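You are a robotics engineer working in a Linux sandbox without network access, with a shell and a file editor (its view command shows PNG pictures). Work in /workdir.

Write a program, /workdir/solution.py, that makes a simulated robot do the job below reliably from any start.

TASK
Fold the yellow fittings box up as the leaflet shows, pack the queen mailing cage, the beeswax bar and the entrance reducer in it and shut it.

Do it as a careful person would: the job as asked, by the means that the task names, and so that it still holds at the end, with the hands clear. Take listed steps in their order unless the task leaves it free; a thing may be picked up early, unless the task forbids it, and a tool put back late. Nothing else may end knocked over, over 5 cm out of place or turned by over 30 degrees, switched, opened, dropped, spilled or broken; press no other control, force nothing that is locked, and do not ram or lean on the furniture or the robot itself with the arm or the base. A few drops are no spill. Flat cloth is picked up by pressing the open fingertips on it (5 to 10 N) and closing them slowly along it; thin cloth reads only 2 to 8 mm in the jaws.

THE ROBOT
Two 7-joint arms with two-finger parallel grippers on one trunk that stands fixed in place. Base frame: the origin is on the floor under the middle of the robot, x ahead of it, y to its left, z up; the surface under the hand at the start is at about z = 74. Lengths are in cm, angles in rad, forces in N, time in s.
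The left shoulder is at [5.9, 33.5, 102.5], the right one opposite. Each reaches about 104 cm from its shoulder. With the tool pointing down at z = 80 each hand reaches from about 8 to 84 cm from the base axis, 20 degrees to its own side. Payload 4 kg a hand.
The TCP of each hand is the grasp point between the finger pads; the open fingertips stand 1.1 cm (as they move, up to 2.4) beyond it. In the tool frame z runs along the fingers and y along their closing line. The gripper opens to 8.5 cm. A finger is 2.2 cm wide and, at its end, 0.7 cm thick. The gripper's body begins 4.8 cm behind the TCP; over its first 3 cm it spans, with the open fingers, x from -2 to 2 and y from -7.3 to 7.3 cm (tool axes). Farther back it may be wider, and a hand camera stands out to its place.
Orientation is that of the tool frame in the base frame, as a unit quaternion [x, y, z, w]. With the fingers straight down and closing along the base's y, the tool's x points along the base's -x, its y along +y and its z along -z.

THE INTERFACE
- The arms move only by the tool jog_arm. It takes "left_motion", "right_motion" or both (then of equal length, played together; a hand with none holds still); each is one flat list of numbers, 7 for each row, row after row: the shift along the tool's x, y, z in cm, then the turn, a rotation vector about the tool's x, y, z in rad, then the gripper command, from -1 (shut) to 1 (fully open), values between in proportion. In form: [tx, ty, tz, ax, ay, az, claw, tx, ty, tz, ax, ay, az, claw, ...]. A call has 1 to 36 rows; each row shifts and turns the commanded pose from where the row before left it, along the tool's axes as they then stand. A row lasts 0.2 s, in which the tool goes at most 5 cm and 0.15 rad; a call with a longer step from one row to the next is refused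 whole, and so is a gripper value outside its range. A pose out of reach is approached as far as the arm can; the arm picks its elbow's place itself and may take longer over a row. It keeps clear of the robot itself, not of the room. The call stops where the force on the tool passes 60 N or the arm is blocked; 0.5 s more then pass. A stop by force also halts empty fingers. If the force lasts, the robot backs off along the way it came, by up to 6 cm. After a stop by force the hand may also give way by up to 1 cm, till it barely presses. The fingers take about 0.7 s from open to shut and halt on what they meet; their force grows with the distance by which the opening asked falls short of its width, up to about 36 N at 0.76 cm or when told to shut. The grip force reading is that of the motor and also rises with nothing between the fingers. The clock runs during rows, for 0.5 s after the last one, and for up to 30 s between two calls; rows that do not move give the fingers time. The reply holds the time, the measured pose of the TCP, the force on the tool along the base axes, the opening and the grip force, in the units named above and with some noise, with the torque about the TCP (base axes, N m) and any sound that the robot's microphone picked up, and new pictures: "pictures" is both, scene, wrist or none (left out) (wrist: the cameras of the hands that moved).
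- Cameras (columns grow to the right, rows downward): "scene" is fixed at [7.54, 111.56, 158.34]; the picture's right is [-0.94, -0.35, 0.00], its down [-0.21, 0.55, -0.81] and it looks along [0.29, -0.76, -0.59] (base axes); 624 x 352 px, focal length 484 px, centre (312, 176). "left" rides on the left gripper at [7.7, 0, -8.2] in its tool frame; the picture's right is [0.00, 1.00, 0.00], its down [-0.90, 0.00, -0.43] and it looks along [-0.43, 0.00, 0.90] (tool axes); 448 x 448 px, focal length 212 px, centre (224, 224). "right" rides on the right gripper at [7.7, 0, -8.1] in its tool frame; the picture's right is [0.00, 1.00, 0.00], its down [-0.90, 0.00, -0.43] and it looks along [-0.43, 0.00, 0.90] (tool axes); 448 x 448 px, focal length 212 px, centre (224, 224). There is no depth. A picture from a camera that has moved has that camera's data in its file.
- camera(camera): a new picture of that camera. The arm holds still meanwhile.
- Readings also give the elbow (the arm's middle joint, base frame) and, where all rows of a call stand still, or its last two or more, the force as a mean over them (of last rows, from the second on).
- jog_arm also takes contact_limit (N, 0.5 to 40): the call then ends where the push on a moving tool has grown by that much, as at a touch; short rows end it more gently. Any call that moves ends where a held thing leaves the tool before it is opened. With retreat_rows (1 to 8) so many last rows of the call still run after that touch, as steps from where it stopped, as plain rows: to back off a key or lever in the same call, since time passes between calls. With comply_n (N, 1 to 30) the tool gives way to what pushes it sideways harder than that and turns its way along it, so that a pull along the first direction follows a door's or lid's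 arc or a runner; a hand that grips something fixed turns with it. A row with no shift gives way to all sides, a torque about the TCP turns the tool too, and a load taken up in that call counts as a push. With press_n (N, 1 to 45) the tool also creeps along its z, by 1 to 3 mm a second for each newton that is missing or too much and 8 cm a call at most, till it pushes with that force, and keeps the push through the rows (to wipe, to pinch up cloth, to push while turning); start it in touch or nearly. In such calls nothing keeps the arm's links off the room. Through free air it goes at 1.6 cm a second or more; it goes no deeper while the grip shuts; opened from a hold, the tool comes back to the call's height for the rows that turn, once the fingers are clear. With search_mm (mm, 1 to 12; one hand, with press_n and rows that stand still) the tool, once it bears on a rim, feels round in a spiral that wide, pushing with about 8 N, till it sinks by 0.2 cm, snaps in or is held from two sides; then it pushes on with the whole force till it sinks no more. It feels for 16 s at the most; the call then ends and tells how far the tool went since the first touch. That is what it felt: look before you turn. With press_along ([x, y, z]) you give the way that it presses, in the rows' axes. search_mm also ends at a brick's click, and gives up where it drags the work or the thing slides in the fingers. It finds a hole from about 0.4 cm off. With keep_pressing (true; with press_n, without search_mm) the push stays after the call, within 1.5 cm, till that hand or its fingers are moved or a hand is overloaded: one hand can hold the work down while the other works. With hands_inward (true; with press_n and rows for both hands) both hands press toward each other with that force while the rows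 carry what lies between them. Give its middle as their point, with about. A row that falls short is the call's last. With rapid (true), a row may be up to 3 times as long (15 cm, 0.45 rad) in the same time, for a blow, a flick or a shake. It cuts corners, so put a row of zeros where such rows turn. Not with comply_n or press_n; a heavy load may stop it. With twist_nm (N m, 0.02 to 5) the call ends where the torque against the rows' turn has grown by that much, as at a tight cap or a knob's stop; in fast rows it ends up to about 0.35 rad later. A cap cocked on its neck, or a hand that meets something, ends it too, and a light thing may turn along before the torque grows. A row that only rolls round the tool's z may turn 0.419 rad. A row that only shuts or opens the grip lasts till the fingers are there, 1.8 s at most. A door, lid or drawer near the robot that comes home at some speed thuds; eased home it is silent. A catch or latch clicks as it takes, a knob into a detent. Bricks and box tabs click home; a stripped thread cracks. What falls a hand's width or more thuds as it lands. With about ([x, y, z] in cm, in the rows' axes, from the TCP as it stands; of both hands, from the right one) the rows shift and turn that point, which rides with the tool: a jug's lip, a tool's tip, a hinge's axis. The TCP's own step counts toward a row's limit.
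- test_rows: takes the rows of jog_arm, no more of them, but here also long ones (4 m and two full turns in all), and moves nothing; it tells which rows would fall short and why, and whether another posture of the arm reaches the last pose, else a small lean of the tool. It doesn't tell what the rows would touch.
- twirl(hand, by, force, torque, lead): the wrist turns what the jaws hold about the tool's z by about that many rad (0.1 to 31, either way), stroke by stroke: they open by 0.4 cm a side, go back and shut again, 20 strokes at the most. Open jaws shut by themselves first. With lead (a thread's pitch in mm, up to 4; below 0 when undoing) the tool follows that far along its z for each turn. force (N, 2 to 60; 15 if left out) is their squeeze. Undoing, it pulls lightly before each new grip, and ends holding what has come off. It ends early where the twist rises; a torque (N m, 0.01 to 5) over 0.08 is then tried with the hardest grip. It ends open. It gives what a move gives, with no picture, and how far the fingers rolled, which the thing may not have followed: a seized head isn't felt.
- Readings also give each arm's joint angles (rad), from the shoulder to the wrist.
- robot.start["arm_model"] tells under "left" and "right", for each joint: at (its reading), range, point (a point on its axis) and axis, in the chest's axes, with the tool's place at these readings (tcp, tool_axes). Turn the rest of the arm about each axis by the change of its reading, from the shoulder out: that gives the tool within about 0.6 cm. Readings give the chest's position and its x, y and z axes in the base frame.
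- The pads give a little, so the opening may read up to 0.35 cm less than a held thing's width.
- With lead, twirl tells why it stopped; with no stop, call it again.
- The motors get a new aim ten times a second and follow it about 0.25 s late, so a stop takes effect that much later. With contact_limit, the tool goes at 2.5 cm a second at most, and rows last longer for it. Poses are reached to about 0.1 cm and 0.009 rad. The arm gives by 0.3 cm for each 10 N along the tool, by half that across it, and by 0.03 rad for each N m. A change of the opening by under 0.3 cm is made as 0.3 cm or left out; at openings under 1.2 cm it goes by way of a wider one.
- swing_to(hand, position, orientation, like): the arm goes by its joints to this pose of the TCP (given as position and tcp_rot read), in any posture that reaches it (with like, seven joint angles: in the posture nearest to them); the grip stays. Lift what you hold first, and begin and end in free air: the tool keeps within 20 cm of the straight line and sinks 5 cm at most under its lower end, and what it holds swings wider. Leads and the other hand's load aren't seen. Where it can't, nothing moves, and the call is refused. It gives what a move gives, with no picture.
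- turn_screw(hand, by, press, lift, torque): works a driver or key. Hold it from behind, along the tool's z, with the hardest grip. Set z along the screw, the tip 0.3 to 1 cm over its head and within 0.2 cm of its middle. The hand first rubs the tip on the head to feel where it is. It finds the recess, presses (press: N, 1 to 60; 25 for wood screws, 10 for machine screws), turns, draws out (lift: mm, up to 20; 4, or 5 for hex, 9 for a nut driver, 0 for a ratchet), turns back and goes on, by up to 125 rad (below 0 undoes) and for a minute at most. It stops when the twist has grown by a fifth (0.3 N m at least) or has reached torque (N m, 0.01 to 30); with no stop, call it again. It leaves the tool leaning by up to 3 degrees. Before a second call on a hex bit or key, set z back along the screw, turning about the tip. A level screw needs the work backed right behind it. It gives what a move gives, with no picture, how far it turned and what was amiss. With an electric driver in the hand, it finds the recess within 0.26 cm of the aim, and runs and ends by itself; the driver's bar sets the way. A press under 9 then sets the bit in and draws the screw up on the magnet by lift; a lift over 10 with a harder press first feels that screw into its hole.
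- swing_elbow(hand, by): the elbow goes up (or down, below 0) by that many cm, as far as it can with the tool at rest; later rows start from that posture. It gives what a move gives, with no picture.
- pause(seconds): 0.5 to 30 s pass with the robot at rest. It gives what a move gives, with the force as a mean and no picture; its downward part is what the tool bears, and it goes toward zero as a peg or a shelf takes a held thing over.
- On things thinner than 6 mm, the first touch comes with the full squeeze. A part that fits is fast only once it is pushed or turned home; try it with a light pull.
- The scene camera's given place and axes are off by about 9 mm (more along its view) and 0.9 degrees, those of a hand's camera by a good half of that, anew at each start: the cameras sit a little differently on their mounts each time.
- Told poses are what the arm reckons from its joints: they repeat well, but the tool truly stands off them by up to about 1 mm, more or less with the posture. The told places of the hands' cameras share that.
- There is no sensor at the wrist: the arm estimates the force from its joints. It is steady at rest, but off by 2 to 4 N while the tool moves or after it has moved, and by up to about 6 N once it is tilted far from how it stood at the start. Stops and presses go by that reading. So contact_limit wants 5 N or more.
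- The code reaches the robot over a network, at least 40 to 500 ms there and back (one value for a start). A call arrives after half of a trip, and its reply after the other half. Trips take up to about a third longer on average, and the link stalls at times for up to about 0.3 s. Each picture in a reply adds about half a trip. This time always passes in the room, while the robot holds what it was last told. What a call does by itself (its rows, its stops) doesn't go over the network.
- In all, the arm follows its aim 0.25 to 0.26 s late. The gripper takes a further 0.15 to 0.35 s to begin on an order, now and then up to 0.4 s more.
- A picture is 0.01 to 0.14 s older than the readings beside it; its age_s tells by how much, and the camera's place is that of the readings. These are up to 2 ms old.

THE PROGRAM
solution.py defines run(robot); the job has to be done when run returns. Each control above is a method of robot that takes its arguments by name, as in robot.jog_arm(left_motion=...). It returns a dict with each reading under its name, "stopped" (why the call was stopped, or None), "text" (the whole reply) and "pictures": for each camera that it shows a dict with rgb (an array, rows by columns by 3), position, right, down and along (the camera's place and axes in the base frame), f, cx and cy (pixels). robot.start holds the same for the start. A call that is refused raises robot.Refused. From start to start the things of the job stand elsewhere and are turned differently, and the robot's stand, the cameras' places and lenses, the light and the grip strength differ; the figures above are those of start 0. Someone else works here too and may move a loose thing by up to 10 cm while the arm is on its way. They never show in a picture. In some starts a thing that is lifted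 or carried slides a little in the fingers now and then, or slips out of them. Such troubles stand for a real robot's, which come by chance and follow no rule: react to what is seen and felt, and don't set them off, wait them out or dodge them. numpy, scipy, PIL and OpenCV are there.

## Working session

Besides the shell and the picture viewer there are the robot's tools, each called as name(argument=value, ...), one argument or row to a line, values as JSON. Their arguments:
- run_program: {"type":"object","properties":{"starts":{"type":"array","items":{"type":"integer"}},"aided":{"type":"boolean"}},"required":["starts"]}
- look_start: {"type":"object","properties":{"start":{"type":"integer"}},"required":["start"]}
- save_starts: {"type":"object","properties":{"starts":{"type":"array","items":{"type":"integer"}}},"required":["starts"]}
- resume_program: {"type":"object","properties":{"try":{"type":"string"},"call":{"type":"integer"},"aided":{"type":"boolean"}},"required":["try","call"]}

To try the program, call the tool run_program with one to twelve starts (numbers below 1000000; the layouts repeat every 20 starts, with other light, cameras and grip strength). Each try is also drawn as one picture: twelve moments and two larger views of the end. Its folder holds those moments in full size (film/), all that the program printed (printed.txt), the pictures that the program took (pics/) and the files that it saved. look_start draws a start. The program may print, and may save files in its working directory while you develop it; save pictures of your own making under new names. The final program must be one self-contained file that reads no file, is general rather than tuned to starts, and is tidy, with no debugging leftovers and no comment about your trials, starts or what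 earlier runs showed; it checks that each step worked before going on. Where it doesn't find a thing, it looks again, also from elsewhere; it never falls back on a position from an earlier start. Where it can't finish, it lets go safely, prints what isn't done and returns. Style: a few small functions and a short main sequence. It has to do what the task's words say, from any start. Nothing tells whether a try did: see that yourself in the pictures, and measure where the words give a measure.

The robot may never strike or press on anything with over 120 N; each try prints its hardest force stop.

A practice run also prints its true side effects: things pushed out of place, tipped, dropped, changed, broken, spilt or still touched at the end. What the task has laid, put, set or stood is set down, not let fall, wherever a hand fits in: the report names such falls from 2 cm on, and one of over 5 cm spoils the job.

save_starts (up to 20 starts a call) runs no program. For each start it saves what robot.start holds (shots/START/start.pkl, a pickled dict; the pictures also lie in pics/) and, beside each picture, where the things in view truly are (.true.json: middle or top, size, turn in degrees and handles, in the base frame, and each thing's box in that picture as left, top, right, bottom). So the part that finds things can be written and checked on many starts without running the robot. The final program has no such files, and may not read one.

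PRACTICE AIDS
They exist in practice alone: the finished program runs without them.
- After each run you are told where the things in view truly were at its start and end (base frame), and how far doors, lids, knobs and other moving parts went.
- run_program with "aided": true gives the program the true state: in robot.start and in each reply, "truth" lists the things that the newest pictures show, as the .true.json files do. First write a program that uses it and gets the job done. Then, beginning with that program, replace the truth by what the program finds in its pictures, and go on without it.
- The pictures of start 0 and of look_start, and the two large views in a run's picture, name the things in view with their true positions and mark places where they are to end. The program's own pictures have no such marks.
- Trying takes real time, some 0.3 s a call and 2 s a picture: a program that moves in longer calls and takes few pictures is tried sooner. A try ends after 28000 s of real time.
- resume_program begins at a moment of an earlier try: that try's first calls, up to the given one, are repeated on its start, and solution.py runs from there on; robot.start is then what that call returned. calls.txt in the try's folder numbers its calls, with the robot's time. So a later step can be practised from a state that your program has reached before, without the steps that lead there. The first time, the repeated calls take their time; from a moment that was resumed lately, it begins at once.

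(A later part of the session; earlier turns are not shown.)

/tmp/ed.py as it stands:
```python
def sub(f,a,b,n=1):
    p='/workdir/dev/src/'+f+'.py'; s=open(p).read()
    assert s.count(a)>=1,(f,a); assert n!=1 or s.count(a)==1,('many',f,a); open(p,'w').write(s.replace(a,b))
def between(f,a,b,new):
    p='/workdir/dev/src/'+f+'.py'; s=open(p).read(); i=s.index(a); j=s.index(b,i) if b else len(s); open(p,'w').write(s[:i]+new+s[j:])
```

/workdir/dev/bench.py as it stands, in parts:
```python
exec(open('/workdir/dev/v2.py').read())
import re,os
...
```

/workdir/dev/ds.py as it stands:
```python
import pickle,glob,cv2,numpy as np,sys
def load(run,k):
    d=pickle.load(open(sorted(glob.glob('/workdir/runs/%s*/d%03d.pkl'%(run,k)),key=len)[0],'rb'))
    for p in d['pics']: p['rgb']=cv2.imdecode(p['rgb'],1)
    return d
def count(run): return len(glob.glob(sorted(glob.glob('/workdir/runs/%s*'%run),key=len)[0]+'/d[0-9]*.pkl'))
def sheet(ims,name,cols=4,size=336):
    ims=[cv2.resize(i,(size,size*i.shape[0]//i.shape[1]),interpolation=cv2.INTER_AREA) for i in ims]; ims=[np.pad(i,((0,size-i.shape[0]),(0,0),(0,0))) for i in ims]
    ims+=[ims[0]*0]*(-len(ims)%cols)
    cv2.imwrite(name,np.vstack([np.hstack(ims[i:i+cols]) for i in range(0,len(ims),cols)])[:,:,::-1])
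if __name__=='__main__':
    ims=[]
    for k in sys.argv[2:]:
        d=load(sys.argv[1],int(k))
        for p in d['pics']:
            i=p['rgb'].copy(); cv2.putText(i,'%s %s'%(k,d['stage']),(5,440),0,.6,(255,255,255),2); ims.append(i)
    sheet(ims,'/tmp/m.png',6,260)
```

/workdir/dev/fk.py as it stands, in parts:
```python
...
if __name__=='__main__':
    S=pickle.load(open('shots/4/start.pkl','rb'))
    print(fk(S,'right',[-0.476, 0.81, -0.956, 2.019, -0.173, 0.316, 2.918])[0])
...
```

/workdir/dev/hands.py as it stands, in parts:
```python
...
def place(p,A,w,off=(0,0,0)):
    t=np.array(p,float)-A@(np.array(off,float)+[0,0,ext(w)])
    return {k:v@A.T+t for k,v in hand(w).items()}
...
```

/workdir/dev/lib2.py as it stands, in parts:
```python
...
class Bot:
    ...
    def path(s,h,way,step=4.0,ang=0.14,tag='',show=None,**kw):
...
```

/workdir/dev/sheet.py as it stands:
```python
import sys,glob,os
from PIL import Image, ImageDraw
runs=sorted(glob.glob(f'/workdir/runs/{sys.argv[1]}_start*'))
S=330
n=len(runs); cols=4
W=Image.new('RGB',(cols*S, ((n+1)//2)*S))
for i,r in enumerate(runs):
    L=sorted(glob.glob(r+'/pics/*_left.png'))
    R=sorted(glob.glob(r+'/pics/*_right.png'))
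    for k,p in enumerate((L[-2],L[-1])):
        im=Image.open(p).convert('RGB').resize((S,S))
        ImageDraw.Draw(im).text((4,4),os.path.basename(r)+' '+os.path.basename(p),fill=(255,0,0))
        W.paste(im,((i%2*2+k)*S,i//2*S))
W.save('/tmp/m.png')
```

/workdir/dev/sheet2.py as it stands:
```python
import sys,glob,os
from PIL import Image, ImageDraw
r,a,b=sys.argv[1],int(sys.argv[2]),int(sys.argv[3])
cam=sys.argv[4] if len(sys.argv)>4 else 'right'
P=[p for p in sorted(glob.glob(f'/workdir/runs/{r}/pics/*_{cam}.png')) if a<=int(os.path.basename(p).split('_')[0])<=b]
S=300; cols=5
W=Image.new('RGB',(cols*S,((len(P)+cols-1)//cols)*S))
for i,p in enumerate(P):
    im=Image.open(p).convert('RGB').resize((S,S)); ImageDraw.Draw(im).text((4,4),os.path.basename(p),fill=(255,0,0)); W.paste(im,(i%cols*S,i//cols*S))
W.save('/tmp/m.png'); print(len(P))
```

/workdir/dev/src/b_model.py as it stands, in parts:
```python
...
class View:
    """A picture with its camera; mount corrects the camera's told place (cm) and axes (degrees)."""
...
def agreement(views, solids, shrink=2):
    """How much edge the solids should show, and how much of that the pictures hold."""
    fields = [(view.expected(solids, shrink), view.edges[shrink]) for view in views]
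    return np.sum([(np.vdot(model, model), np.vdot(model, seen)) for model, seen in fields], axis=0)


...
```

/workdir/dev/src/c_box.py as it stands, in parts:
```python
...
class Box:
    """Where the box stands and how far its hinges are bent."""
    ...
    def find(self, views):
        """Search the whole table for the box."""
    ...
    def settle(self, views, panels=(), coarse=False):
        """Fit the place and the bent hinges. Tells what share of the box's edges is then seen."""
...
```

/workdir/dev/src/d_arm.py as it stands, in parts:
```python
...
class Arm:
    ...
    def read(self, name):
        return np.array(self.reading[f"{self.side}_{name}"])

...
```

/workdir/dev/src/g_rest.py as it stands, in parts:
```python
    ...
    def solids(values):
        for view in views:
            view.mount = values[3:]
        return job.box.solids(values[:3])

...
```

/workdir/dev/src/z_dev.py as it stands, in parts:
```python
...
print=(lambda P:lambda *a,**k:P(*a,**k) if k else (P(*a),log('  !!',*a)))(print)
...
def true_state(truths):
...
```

View /tmp/m.png

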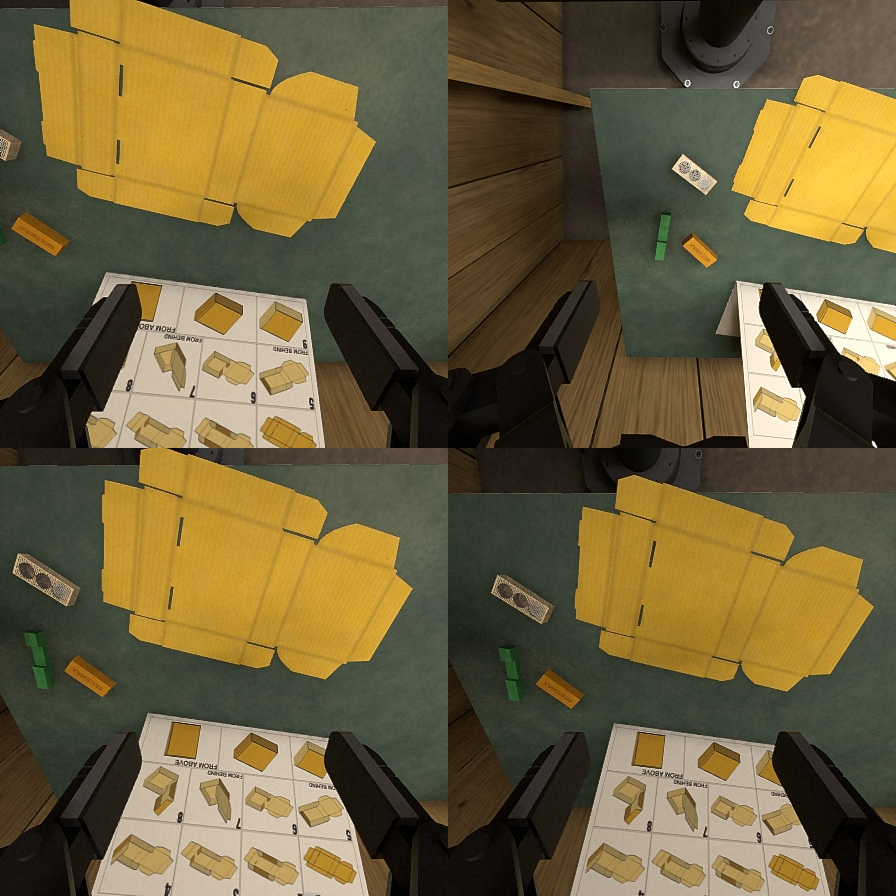

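save_starts(
  starts=[420,421,422,423,424,425,426,427,428,429,430,431,432,433,434,435,436,437,438,439],
)

```text
shots/420: start.pkl, pics/000_scene.true.json, pics/000_right.true.json, pics/000_left.true.json
shots/421: start.pkl, pics/000_scene.true.json, pics/000_right.true.json, pics/000_left.true.json
shots/422: start.pkl, pics/000_scene.true.json, pics/000_right.true.json, pics/000_left.true.json
shots/423: start.pkl, pics/000_scene.true.json, pics/000_right.true.json, pics/000_left.true.json
shots/424: start.pkl, pics/000_scene.true.json, pics/000_right.true.json, pics/000_left.true.json
shots/425: start.pkl, pics/000_scene.true.json, pics/000_right.true.json, pics/000_left.true.json
shots/426: start.pkl, pics/000_scene.true.json, pics/000_right.true.json, pics/000_left.true.json
shots/427: start.pkl, pics/000_scene.true.json, pics/000_right.true.json, pics/000_left.true.json
shots/428: start.pkl, pics/000_scene.true.json, pics/000_right.true.json, pics/000_left.true.json
shots/429: start.pkl, pics/000_scene.true.json, pics/000_right.true.json, pics/000_left.true.json
shots/430: start.pkl, pics/000_scene.true.json, pics/000_right.true.json, pics/000_left.true.json
shots/431: start.pkl, pics/000_scene.true.json, pics/000_right.true.json, pics/000_left.true.json
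shots/432: start.pkl, pics/000_scene.true.json, pics/000_right.true.json, pics/000_left.true.json
shots/433: start.pkl, pics/000_scene.true.json, pics/000_right.true.json, pics/000_left.true.json
shots/434: start.pkl, pics/000_scene.true.json, pics/000_right.true.json, pics/000_left.true.json
shots/435: start.pkl, pics/000_scene.true.json, pics/000_right.true.json, pics/000_left.true.json
shots/436: start.pkl, pics/000_scene.true.json, pics/000_right.true.json, pics/000_left.true.json
shots/437: start.pkl, pics/000_scene.true.json, pics/000_right.true.json, pics/000_left.true.json
shots/438: start.pkl, pics/000_scene.true.json, pics/000_right.true.json, pics/000_left.true.json
shots/439: start.pkl, pics/000_scene.true.json, pics/000_right.true.json, pics/000_left.true.json
```

```bash
cd /workdir && cat runs/074_start436/log.txt | tail -40; python3 dev/sheet.py 074
```

```text
2 survey the table:
   work [37. 20.  0.] [-0.07 -0.08  0.  ]
38 clear the blank's way: 3:q0.2b0.1 4:b0.2 => False
62 clear the blank's way: 5:q0.2b0.5 5:e0.3 6:q0.0b0.2 6:e0.3 7: 7: 8: 8:e0.0
71 slide the blank to the: [-1.3  0.2  7.1]
101 fold up the near side: NS=25/26(14 q0.92) NS=86(16 q0.91)
144 fold up the far side: FS=28/29(19 q0.75) FS=85/86(21 q0.91)
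185 fold in the front ears: NFE=82/82(25 q0.91) FFE=78/82(25 q0.90)
   248 heard: click, click
212 roll the front wall ov: FW=4/9,WT=24/14(28 q0.72)
259 fold in the back ears: NBE=88(33 q0.73) FBE=87/85(33 q0.73)
289 raise the back wall: BW=27/26,LID=9/10(35 q0.73)
317 lay the lid back: BW=7,LID=4/5(37 q0.69)
340 crease the flap: FLA=34/34(40 q0.87) FLA=51/51(42 q0.70)
379 crease the far wing: FW=28/30(45 q0.72) FW=88/90(47 q0.70)
417 crease the near wing: NW=20/22(50 q0.78) NW=101/90(52 q0.70)
459 stand the lid up: BW=27/27,LID=9/9(54 q0.69)
487 press the front wall h:
497 pack the queen mailing: 56:q0.3b0.5 57:q0.1b0.1 => TROUBLE
  !! pack: drop -0.3 7.0 1
522 pack the queen mailing: WALL[ q(0.1 0.0 z1.3 a0 t0) caught] 61:q0.0 LANE[none | q(3.5 -15.8 z1.0 a-89 t0)] 62:q0.1b0.5 63:q0.2 65:q0.2 LANE[-0.4 0.4 ok | q(-0.3 0.2 z1.3 a-0 t0)]
572 pack the beeswax bar: 66:b0.5 67:b0.2 => TROUBLE
  !! pack: drop 0.2 2.8 0
599 pack the beeswax bar: WALL[ b(0.1 0.2 z1.2 a0 t0) caught] 71:q0.2b!36,5 LANE[none |] 72:b0.2 73:b0.1 => TROUBLE
  !! pack: the thing is not between the fingers
648 pack the beeswax bar: WALL[] 75: LANE[none |] 76: 77: 78:q0.4b0.5 79:b0.2 => TROUBLE
  !! pack: a finger came down on something beside the thing
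689 pack the beeswax bar: WALL[] 81:q0.2 LANE[none |] 82:b0.2 83:b0.1 => TROUBLE
  !! pack: a finger came down on something beside the thing
726 pack the beeswax bar: WALL[] 85:q0.2 LANE[none |] 86: 87: 88:q0.4b0.1 89: 90: 91:q!32,23b0.3 92:q0.3 => TROUBLE
  !! pack: the thing is not to be seen
771 pack the beeswax bar: WALL[] 94:q0.2 LANE[none |] 95: 96: 97:q0.3b0.2 98:q!32,20b0.1 => TROUBLE
  !! pack: a finger came down on something beside the thing
813 pack the beeswax bar: WALL[] 100:q0.2 LANE[none |] 101: 102: 103:q0.4b0.1 104:q0.9b0.1 106: LANE[none | b(0.2 0.1 z1.2 a-0 t0)]
858 pack the entrance redu: 107:e0.3 108:e0.1 => TROUBLE
  !! pack: drop -8.0 7.0 1
884 pack the entrance redu: WALL[ e(-0.0 -9.2 z4.9 a0 t51) caught] 112:e0.2 LANE[none |] 113:e0.3 114:e0.1 116:e0.0 LANE[0.1 0.1 ok | e(0.1 0.1 z1.2 a-0 t0)]
924 shut the lid: BW=24,LID=11/8(118 q0.62) BW=87/88,LID=94/95(119 q0.91) NW=83(119 q0.91) FW=76/88(119 q0.91)
DONE
t 2023 rms [0.05 0.08 0.17]
```

View /tmp/m.png

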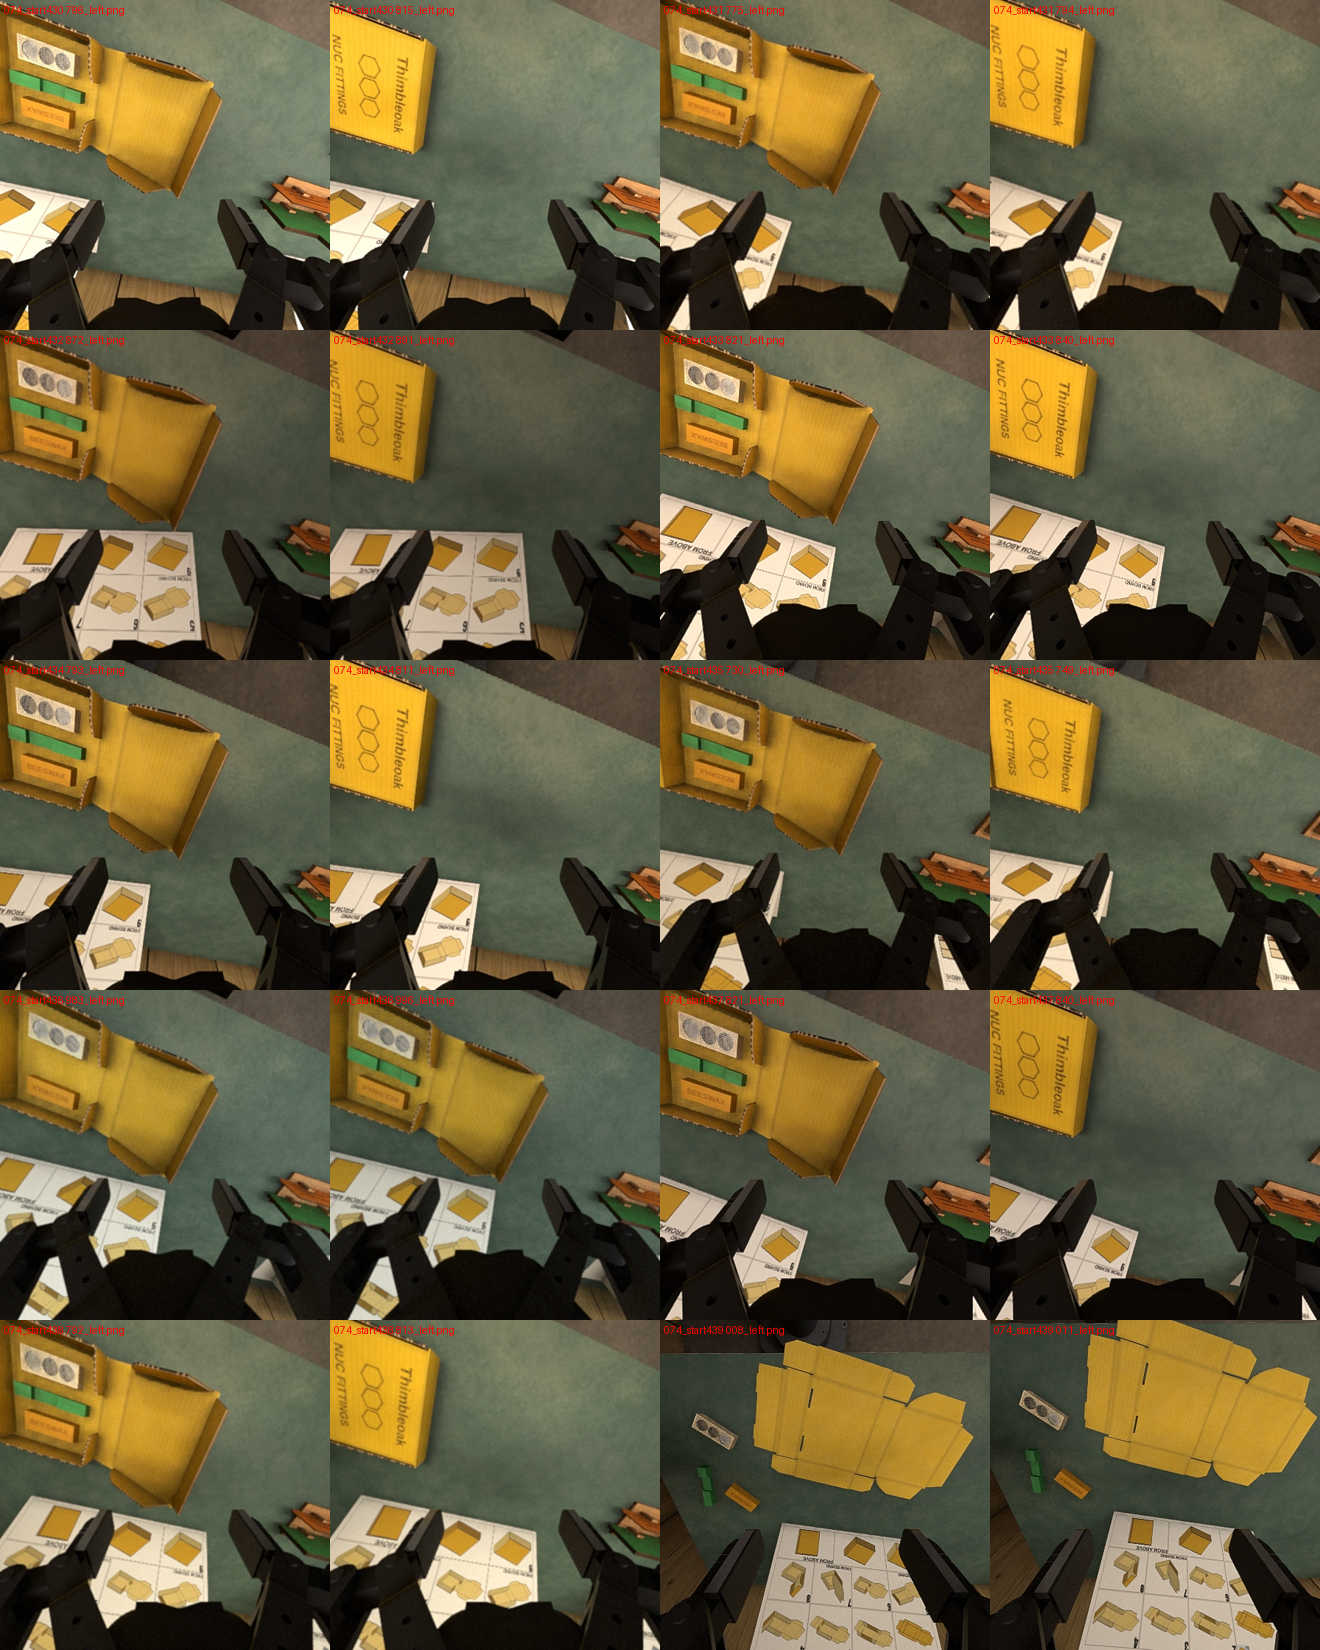

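```bash
cd /workdir && cat > dev/fb.py <<'E'
exec(open('/workdir/dev/v2.py').read())
import pickle,glob,json,os,sys
from multiprocessing import Pool
def one(d):
    st=pickle.load(open(d+'/start.pkl','rb'))
    V=[View(st['pictures'][s],8.5) for s in ('left','right')]
    T=[]
    for s in ('left','right','scene'):
        j=json.load(open(d+'/pics/000_%s.true.json'%s)); T+= j if isinstance(j,list) else j.get('things',j)
    P=true_state(T)[0]
    b=Box(); q2=b.find(V); p2=b.place.copy()
    q1=b.settle(V[:1],coarse=True); p1=b.place.copy()
    return '%s both %.2f %s left %.2f %s'%(os.path.basename(d),q2,p2-P,q1,p1-P)
if __name__=='__main__':
    with Pool(8) as p:
        for l in p.map(one,sorted(glob.glob('/workdir/shots/*'),key=lambda d:int(os.path.basename(d)))): print(l)
E
python3 dev/fb.py; nproc
```

```text
0 both 0.68 [-0.02  0.62 -0.59] left 0.74 [ 0.56 -0.48  0.18]
1 both 0.51 [-0.43  1.3  -0.79] left 0.99 [-0.3   0.05 -0.77]
2 both 0.85 [ 0.23 -0.79 -0.37] left 0.88 [ 0.25 -0.59 -0.45]
3 both 0.92 [ 0.04 -0.18  0.25] left 0.94 [-0.01 -0.22  0.18]
4 both 0.92 [-0.13 -0.12 -0.03] left 0.89 [-0.14  0.11 -0.15]
5 both 0.93 [-0.29 -0.6   0.79] left 0.95 [-0.24 -0.45  0.76]
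6 both 0.82 [ 0.16  0.15 -0.59] left 0.95 [ 0.14  0.14 -0.63]
7 both 0.63 [-0.24 -0.65 -0.06] left 0.71 [-0.16  0.31 -0.26]
8 both 0.82 [-0.11 -0.19 -0.11] left 0.90 [-0.41 -0.2  -0.22]
9 both 0.79 [-0.12  0.33 -0.58] left 0.96 [-0.13  0.34 -0.6 ]
10 both 0.81 [-0.17  0.59 -0.15] left 0.83 [-0.16 -0.15  0.01]
11 both 0.71 [-0.65  0.03 -0.08] left 0.96 [-0.61 -0.06 -0.1 ]
12 both 0.91 [-0.03 -0.07 -0.11] left 0.94 [ 0.05 -0.15 -0.02]
13 both 0.59 [ 0.01  0.03 -0.4 ] left 0.48 [ 0.36 -1.18 -0.47]
14 both 0.92 [ 0.01  0.36 -0.38] left 0.94 [ 0.02  0.47 -0.38]
15 both 0.83 [ 0.71 -0.73 -0.02] left 0.98 [ 0.72 -0.76  0.02]
16 both 0.81 [0.17 0.23 0.11] left 0.97 [0.19 0.22 0.13]
17 both 0.63 [0.59 1.32 0.02] left 0.88 [ 0.58  1.33 -0.01]
18 both 0.89 [0.21 0.06 0.59] left 0.96 [0.04 0.23 0.2 ]
19 both 0.80 [0.12 0.47 0.32] left 0.94 [0.08 0.09 0.58]
420 both 0.87 [-0.38  0.27  0.37] left 0.99 [-0.39  0.28  0.27]
421 both 0.51 [ 0.19 -0.75  0.04] left 0.87 [-0.82 -0.12 -0.51]
422 both 0.45 [-0.37 -0.07 -0.5 ] left 0.34 [-0.23 -0.99  0.15]
423 both 0.79 [0.51 0.1  0.23] left 0.92 [0.52 0.14 0.23]
424 both 0.92 [-0.11 -0.52 -0.26] left 0.97 [-0.14 -0.59 -0.32]
425 both 0.86 [-0.25 -0.02  0.55] left 0.96 [-0.36 -0.15  0.44]
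426 both 0.83 [-0.09  0.03  0.58] left 0.93 [-0.15  0.11  0.36]
427 both 0.80 [-0.36  0.26  0.34] left 0.77 [-0.58 -0.29  0.04]
428 both 0.74 [ 0.68  0.11 -0.09] left 0.95 [ 0.67  0.14 -0.07]
429 both 0.75 [ 0.71 -0.11 -0.26] left 0.81 [ 0.74 -0.15 -0.26]
430 both 0.65 [ 0.24 -0.59  0.05] left 0.93 [ 0.27 -0.63  0.17]
431 both 0.78 [-0.41 -0.05 -0.75] left 0.94 [-0.43 -0.05 -0.79]
432 both 0.85 [-0.2  -0.47 -0.57] left 0.68 [ 0.06 -0.63 -0.06]
433 both 0.88 [-0.23  0.28 -0.57] left 0.96 [-0.32  0.27 -0.73]
434 both 0.53 [-0.01 -0.84  0.11] left 0.56 [-0.9  -0.3   1.05]
435 both 0.76 [0.49 0.49 0.3 ] left 0.79 [0.62 1.08 0.13]
436 both 0.66 [0.21 0.7  0.03] left 0.61 [ 0.18  0.69 -0.85]
437 both 0.81 [-0.52  0.04  0.4 ] left 0.93 [-0.92 -0.46 -0.35]
438 both 0.72 [-0.66  0.46 -0.2 ] left 0.96 [-0.69  0.47 -0.23]
439 both 0.48 [ 0.52  1.19 -0.04] left 0.31 [0.66 1.59 0.09]
2
```

```bash
cd /workdir && cat > dev/fb.py <<'E'
exec(open('/workdir/dev/v2.py').read())
import pickle,glob,json,os,sys
from multiprocessing import Pool
def one(d):
    st=pickle.load(open(d+'/start.pkl','rb'))
    V=[View(st['pictures'][s],8.5) for s in ('left','right')]
    b=Box(); q2=b.find(V); p2=b.place.copy()
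    e,f=agreement(V,b.solids(),4)
    out='%s q2 %.2f q4 %.2f  wrong:'%(os.path.basename(d),q2,f/e)
    for dp in ((6,0,0),(0,-9,0),(5,5,25),(-8,8,-20)):
        b.place=p2+dp; q=b.settle(V,coarse=True); e,f=agreement(V,b.solids(),4)
        out+=' %.2f/%.2f(%.0f)'%(q,f/e,np.linalg.norm((b.place-p2)[:2]))
    return out
if __name__=='__main__':
    with Pool(2) as p:
        for l in p.map(one,['/workdir/shots/%d'%k for k in (1,7,13,17,421,422,430,434,436,439,3,424)]): print(l)
E
python3 dev/fb.py; python3 dev/sheet2.py 074_start436 620 830 right; grep -n "" runs/074_start436/moves.txt | awk -F: '{print $2}' | awk '$1>=625 && $1<=690' | cut -c1-110
```

```text
1 q2 0.51 q4 0.69  wrong: 0.12/0.21(4) 0.19/0.23(8) 0.08/0.14(6) 0.04/0.09(10)
7 q2 0.63 q4 0.76  wrong: 0.02/0.04(7) 0.20/0.33(10) 0.04/0.06(6) 0.08/0.13(10)
13 q2 0.59 q4 0.74  wrong: 0.08/0.17(4) 0.17/0.24(11) 0.08/0.11(7) 0.06/0.12(12)
17 q2 0.63 q4 0.70  wrong: 0.08/0.07(5) 0.21/0.27(7) 0.07/0.12(4) 0.04/0.09(11)
421 q2 0.51 q4 0.72  wrong: 0.12/0.21(4) 0.19/0.25(8) 0.12/0.15(7) 0.12/0.20(10)
422 q2 0.45 q4 0.57  wrong: 0.12/0.20(4) 0.12/0.16(9) 0.12/0.19(8) 0.11/0.21(9)
430 q2 0.65 q4 0.71  wrong: 0.66/0.73(0) 0.17/0.20(10) 0.02/0.09(6) 0.08/0.14(10)
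434 q2 0.53 q4 0.69  wrong: 0.15/0.21(4) 0.10/0.14(6) 0.13/0.26(5) 0.16/0.25(10)
436 q2 0.66 q4 0.76  wrong: 0.10/0.14(5) 0.21/0.25(9) 0.09/0.12(6) 0.04/0.07(10)
439 q2 0.48 q4 0.59  wrong: 0.45/0.56(0) 0.15/0.19(10) 0.14/0.27(4) 0.10/0.17(9)
3 q2 0.92 q4 0.89  wrong: 0.92/0.89(0) 0.21/0.29(11) 0.16/0.25(4) 0.09/0.16(8)
424 q2 0.92 q4 0.95  wrong: 0.15/0.17(5) 0.23/0.30(11) 0.16/0.32(3) 0.10/0.17(10)
29
627 travel r tip [ 4.52 -3.09  8.99] F [-0. -1. -1.] w 8.47  [23.41, -5.1, 128.8] [1.03, 0.892, 0.159, 1.14, -
629 rise r tip [ 4.51 -3.18 16.95] F [-0.  1. -1.] w 8.47  [22.39, -7.21, 131.4] [1.023, 0.812, 0.154, 1.033, 
630 travel r tip [  7.5  -27.86  17.03] F [-1. -0.  0.] w 8.47  [23.8, -25.52, 139.9] [0.429, 0.48, -0.22, 1.6
632 travel r tip [ -1.25 -16.01   8.94] F [1. 0. 0.] w 5.48  [23.8, -16.51, 136.81] [0.771, 0.618, -0.197, 1.7
633 travel r tip [ -1.25 -16.02   8.01] F [-1. -0. -0.] w 5.48  [24.21, -16.11, 136.49] [0.77, 0.634, -0.199, 
635 pick_up r tip [ -1.37 -16.02   5.98] F [-1. -1. -2.] w 5.48  [24.91, -15.31, 135.6] [0.775, 0.667, -0.194,
636 pick_up r tip [ -1.39 -16.01   0.6 ] F [ 2.  2. -0.] w 5.48  [26.9, -12.8, 132.9] [0.787, 0.766, -0.176, 1
637 grip r tip [ -1.4  -16.03   0.22] F [ 2.  2. -0.] w 2.66  [26.9, -12.8, 132.9] [0.787, 0.766, -0.176, 1.76
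638 grip r tip [ -1.4  -16.02   0.18] F [ 2.  2. -0.] w 1.29  [26.9, -12.8, 132.9] [0.787, 0.766, -0.176, 1.76
639 grip r tip [ -1.4  -16.02   0.18] F [ 2.  2. -0.] w 0.41  [26.9, -12.8, 132.9] [0.787, 0.766, -0.176, 1.76
640 let_go l tip [ 1.97 21.06 22.  ] F [ 0. -2. -0.] w 8.51  [11.52, 39.59, 143.69] [-0.796, 0.215, -0.653, 1.
641 grip r tip [ -1.39 -16.02   0.18] F [ 2.  2. -0.] w 1.89  [26.9, -12.8, 132.9] [0.787, 0.766, -0.176, 1.76
642 let_go r tip [ -1.41 -15.99   8.14] F [ 0. -0. -1.] w 1.89  [24.0, -16.49, 136.71] [0.764, 0.623, -0.209, 
643 rise r tip [ -1.43 -15.95  11.03] F [ 0. -1. -1.] w 1.89  [23.09, -17.7, 137.8] [0.752, 0.579, -0.227, 1.6
644 travel l tip [ 1.96 21.02 21.99] F [-1. -1.  0.] w 8.51  [11.38, 39.6, 143.71] [-0.81, 0.213, -0.67, 1.934
645 rise r tip [ -1.35 -16.05  21.99] F [ 0. -1. -1.] w 1.89  [19.7, -21.18, 140.49] [0.744, 0.449, -0.237, 1.
646 travel r tip [  5.98 -14.1   21.95] F [-1.  1. -1.] w 8.51  [24.79, -18.28, 137.08] [0.688, 0.607, -0.225,
649 travel r tip [ 2.14 -9.52 10.96] F [-1. -0.  0.] w 7.51  [20.9, -9.4, 133.9] [1.028, 0.723, 0.185, 1.414, 
651 travel r tip [ 2.29 -9.52 11.11] F [-0. -1. -1.] w 7.51  [29.0, -15.22, 132.91] [0.681, 0.77, -0.435, 1.39
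652 take_back r tip [ 2.31 -9.48  1.93] F [0. 1. 0.] w 7.51  [31.31, -12.09, 128.82] [0.707, 0.899, -0.382, 1.
653 grip r tip [ 2.24 -9.4   1.04] F [ 0. -0.  0.] w 0.78  [31.3, -12.09, 128.94] [0.709, 0.899, -0.382, 1.466
654 grip r tip [ 2.25 -9.4   1.98] F [ 0. -0.  0.] w 7.51  [31.3, -12.09, 128.94] [0.709, 0.899, -0.382, 1.466
655 rise r tip [ 2.29 -9.42 11.  ] F [ 1. -1. -1.] w 7.51  [28.9, -15.11, 132.9] [0.686, 0.77, -0.429, 1.396, 
656 travel r tip [ 2.16 -5.34 10.96] F [ 1.  0. -0.] w 5.59  [28.9, -12.3, 131.0] [0.754, 0.831, -0.421, 1.248
657 take_back r tip [ 2.23 -5.44  2.97] F [ 1. -0.  1.] w 5.59  [30.7, -10.1, 127.69] [0.766, 0.934, -0.384, 1
658 grip r tip [ 2.22 -5.46  2.51] F [ 0. -1.  1.] w 0.70  [30.7, -10.1, 127.69] [0.766, 0.934, -0.384, 1.321,
659 grip r tip [ 2.22 -5.45  2.95] F [ 0. -1.  1.] w 5.55  [30.7, -10.1, 127.69] [0.766, 0.934, -0.384, 1.321,
660 rise r tip [ 2.16 -5.44 10.96] F [-0.  0. -1.] w 5.55  [28.8, -12.3, 131.09] [0.756, 0.827, -0.417, 1.253,
661 travel r tip [ 2.24 -1.09 10.99] F [ 1.  0. -0.] w 5.14  [28.7, -8.9, 128.42] [0.833, 0.913, -0.4, 1.063, 
662 take_back r tip [ 2.25 -1.09  0.67] F [ 0. -2.  1.] w 5.14  [30.5, -6.5, 124.11] [0.841, 1.037, -0.363, 1.
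663 grip r tip [ 2.25 -1.09  0.34] F [ 0. -2.  1.] w 0.78  [30.5, -6.5, 124.11] [0.841, 1.037, -0.363, 1.154, 
664 grip r tip [ 2.26 -1.09  0.68] F [ 0. -2.  1.] w 5.07  [30.5, -6.5, 124.11] [0.841, 1.037, -0.363, 1.154, 
665 rise r tip [ 2.28 -1.15  9.01] F [ 2. -0. -1.] w 5.07  [29.0, -8.5, 127.81] [0.834, 0.93, -0.387, 1.091, 0
666 travel r tip [ 4.5  -2.98  8.93] F [ 0. -0. -1.] w 8.51  [30.4, -9.79, 127.71] [0.777, 0.934, -0.393, 1.12
668 rise r tip [ 4.61 -3.04 17.05] F [-1.  0. -0.] w 8.47  [29.2, -11.39, 130.21] [0.768, 0.859, -0.44, 1.009,
669 travel r tip [  7.41 -27.94  17.07] F [-0.  0. -2.] w 8.51  [30.77, -33.31, 136.48] [0.021, 0.642, -0.902,
671 travel r tip [  7.49 -27.98  17.04] F [-0.  1. -2.] w 8.51  [23.7, -25.21, 139.79] [0.442, 0.482, -0.202, 
673 travel r tip [ 17.49 -29.    17.01] F [-1.  0. -0.] w 8.51  [24.5, -24.49, 139.29] [0.456, 0.508, -0.126, 
675 travel r tip [ 2.98 -6.19 16.93] F [-1.  0.  1.] w 8.51  [25.41, -12.41, 133.6] [0.836, 0.74, -0.22, 1.197
677 travel r tip [ -8.35 -10.58   8.96] F [0. 1. 0.] w 5.51  [21.11, -13.3, 136.4] [0.939, 0.635, -0.232, 1.67
678 travel r tip [ -8.34 -10.6    7.93] F [ 1. -0.  0.] w 5.48  [21.4, -12.8, 136.0] [0.941, 0.653, -0.229, 1.
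680 pick_up r tip [ -8.32 -10.99   5.95] F [ 0.  0. -1.] w 5.51  [21.68, -11.89, 135.29] [0.953, 0.677, -0.202
681 pick_up r tip [ -8.29 -10.94   5.07] F [-0.  0. -0.] w 5.48 touch [21.6, -11.4, 135.1] [0.963, 0.688, -0.1
682 let_go l tip [ 1.95 21.04 21.99] F [-0. -0.  1.] w 8.51  [11.41, 39.4, 143.69] [-0.794, 0.209, -0.651, 1.9
683 grip r tip [ -8.31 -10.94   5.38] F [-0. -0. -0.] w 6.99  [21.61, -11.4, 135.01] [0.965, 0.689, -0.182, 1.
684 let_go r tip [ -8.34 -11.    13.44] F [ 1. -1. -2.] w 6.99  [19.7, -15.4, 138.19] [0.934, 0.562, -0.229, 1
685 travel l tip [ 2.02 20.96 22.01] F [ 0. -0. -1.] w 8.51  [11.4, 39.61, 143.69] [-0.805, 0.213, -0.668, 1.9
686 rise r tip [ -8.35 -10.95  22.01] F [ 1. -0. -1.] w 6.99  [17.9, -18.49, 140.18] [0.911, 0.466, -0.264, 1.
687 travel r tip [  5.86 -13.98  22.  ] F [ 1.  0. -2.] w 8.51  [24.59, -18.2, 137.2] [0.696, 0.604, -0.215, 1
690 travel r tip [ 2.16 -9.48 10.88] F [-0. -1. -2.] w 7.51  [21.19, -9.43, 133.81] [1.018, 0.728, 0.169, 1.40
```

View /tmp/m.png

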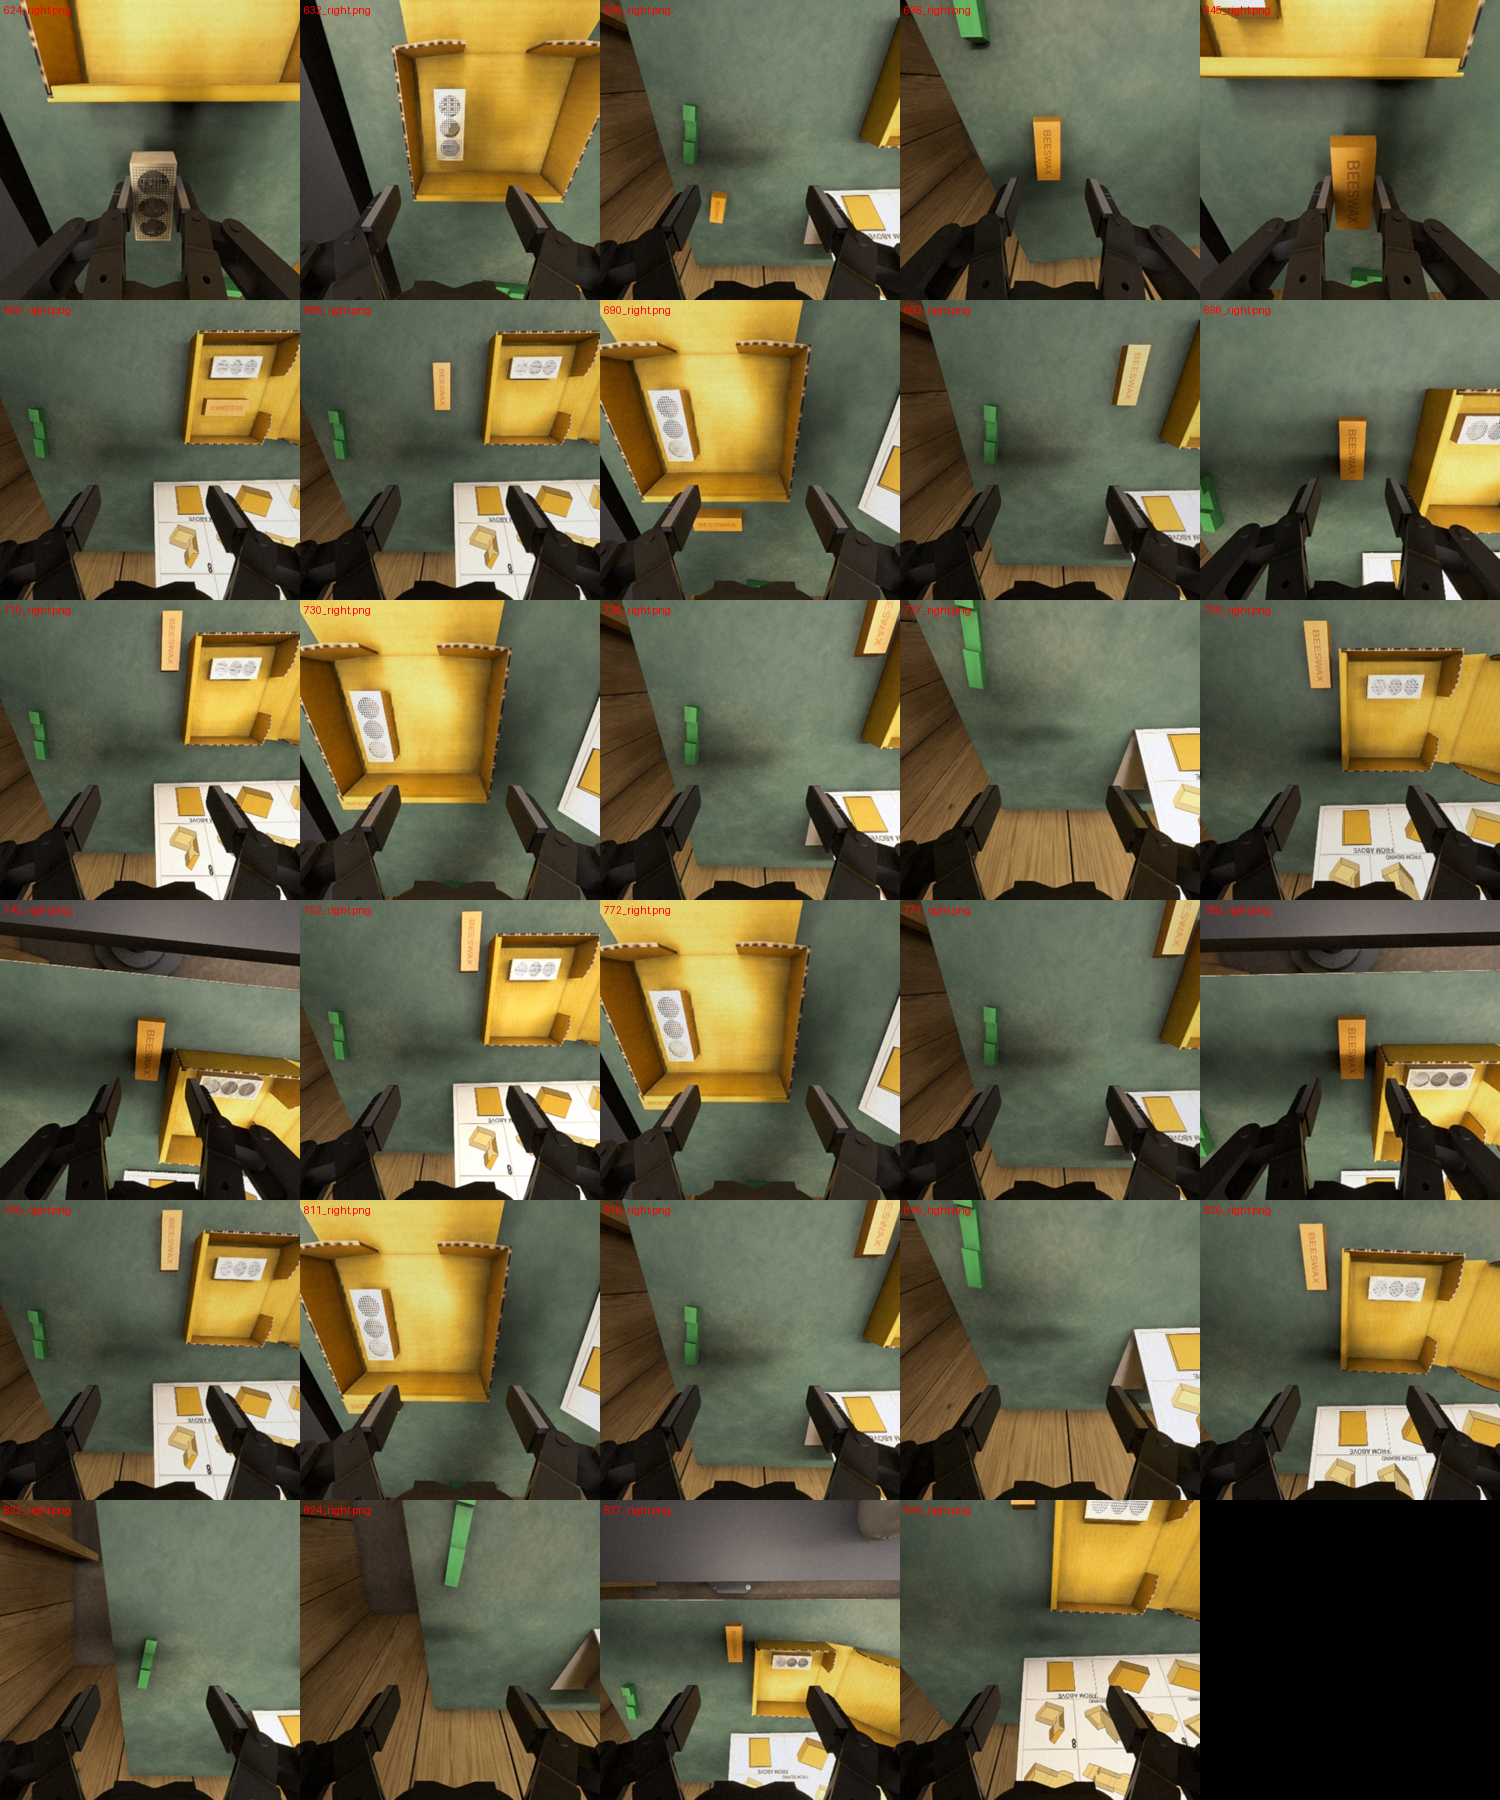

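```bash
cd /workdir && cat dev/ed.py; cat dev/hook_drop.py; cp -r dev/src dev/src_before_draw; python3 - <<'E'
exec(open('/workdir/dev/ed.py').read())
import os; print(os.getcwd())
E
```

```text
def sub(f,a,b,n=1):
    p='/workdir/dev/src/'+f.replace('.py','')+'.py'; s=open(p).read()
    assert s.count(a)>=1,(f,a); assert n!=1 or s.count(a)==1,('many',f,a); open(p,'w').write(s.replace(a,b))
def between(f,a,b,new):
    p='/workdir/dev/src/'+f.replace('.py','')+'.py'; s=open(p).read(); i=s.index(a); j=s.index(b,i) if b else len(s); open(p,'w').write(s[:i]+new+s[j:])

DROPS={}
def HOOK(job,name):
    if 'pack' in name:
        rng=np.random.default_rng(int(abs(job.robot.start['left_position'][2]*100+job.box.place[0]*1000))+len(name))
        DROPS['todo']=[(rng.uniform(-9,0),7,rng.random()<.4) if rng.random()<.75 else (0.2,rng.uniform(2,7),False) for _ in range(NDROP)]
@wrap(globals(),'lay_in_lane')
def _(old,job,thing,lane):
    if not DROPS.get('todo'): return old(job,thing,lane)
    arm,holding=job.right,pick_up(job,thing)
    v,z,moving=DROPS['todo'].pop(); job.tried.add(lane)
    hover(job, arm, lambda z: holding(arm.at,(lane/2,-16,z),-90), 4 if in_frame(arm.aim[:2], job.box.place)[1] < -15 else 7)
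    if moving and z==7:
        arm.rise(7); arm.carrying=False; goal=holding(arm.at,(lane/2,.2,7),-90); rows=in_steps(arm.aim,[goal],3.3)
        k=int(np.clip((v+16)/3.3-.5,0,4))
        for r in rows[k:]: r[6]+=1.5
        arm.reading=arm.robot.jog_arm(right_motion=as_motion(arm.aim,rows)); arm.aim=rows[-1]; arm.aim=arm.measured()
    else:
        arm.travel(holding(arm.at,(lane/2,v,7),-90),7)
        if z<7: arm.move([holding(arm.at,(lane/2,v,z),-90)],step=1)
        arm.carrying=False; arm.grip(arm.aim[6]+1.5)
    raise Trouble('drop %.1f %.1f %d'%(v,z,moving))
def where(job,lane,fresh=True):
    K=job.robot.truth; s=''
    for n in K:
        if n[:3] in ('que','bee','ent') and (K[n]['n']==job.robot.n or not fresh):
            u,v=in_frame(np.array(K[n]['centre'][:2]),job.box.place)
            if abs(u-lane*.7)<4.2 and v>-16: s+=' %s(%.1f %.1f z%.1f a%.0f t%.0f)'%(n[0],u-lane,v,K[n]['centre'][2]-74,(K[n]['yaw']-job.box.place[2])%180-90,K[n]['tilt'])
    return s
@wrap(globals(),'take_back')
def _(old,job,kind,lane):
    job.line+=' WALL['+where(job,lane,False); n=job.robot.k; old(job,kind,lane); job.line+=' caught]' if job.robot.k>n else ']'
@wrap(globals(),'look_in_lane')
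def _(old,job,kind,lane):
    job.robot.fresh=[]; t=old(job,kind,lane); ok=t and off_lane(job,t,lane)<=0
    job.line+=' LANE[%s |%s]'%('none' if t is None else '%.1f %.1f %s'%(*(in_frame(t.place[:2],job.box.place)-[lane,0]),'ok' if ok else 'off'),where(job,lane))
    return t
NDROP=2
/workdir
```

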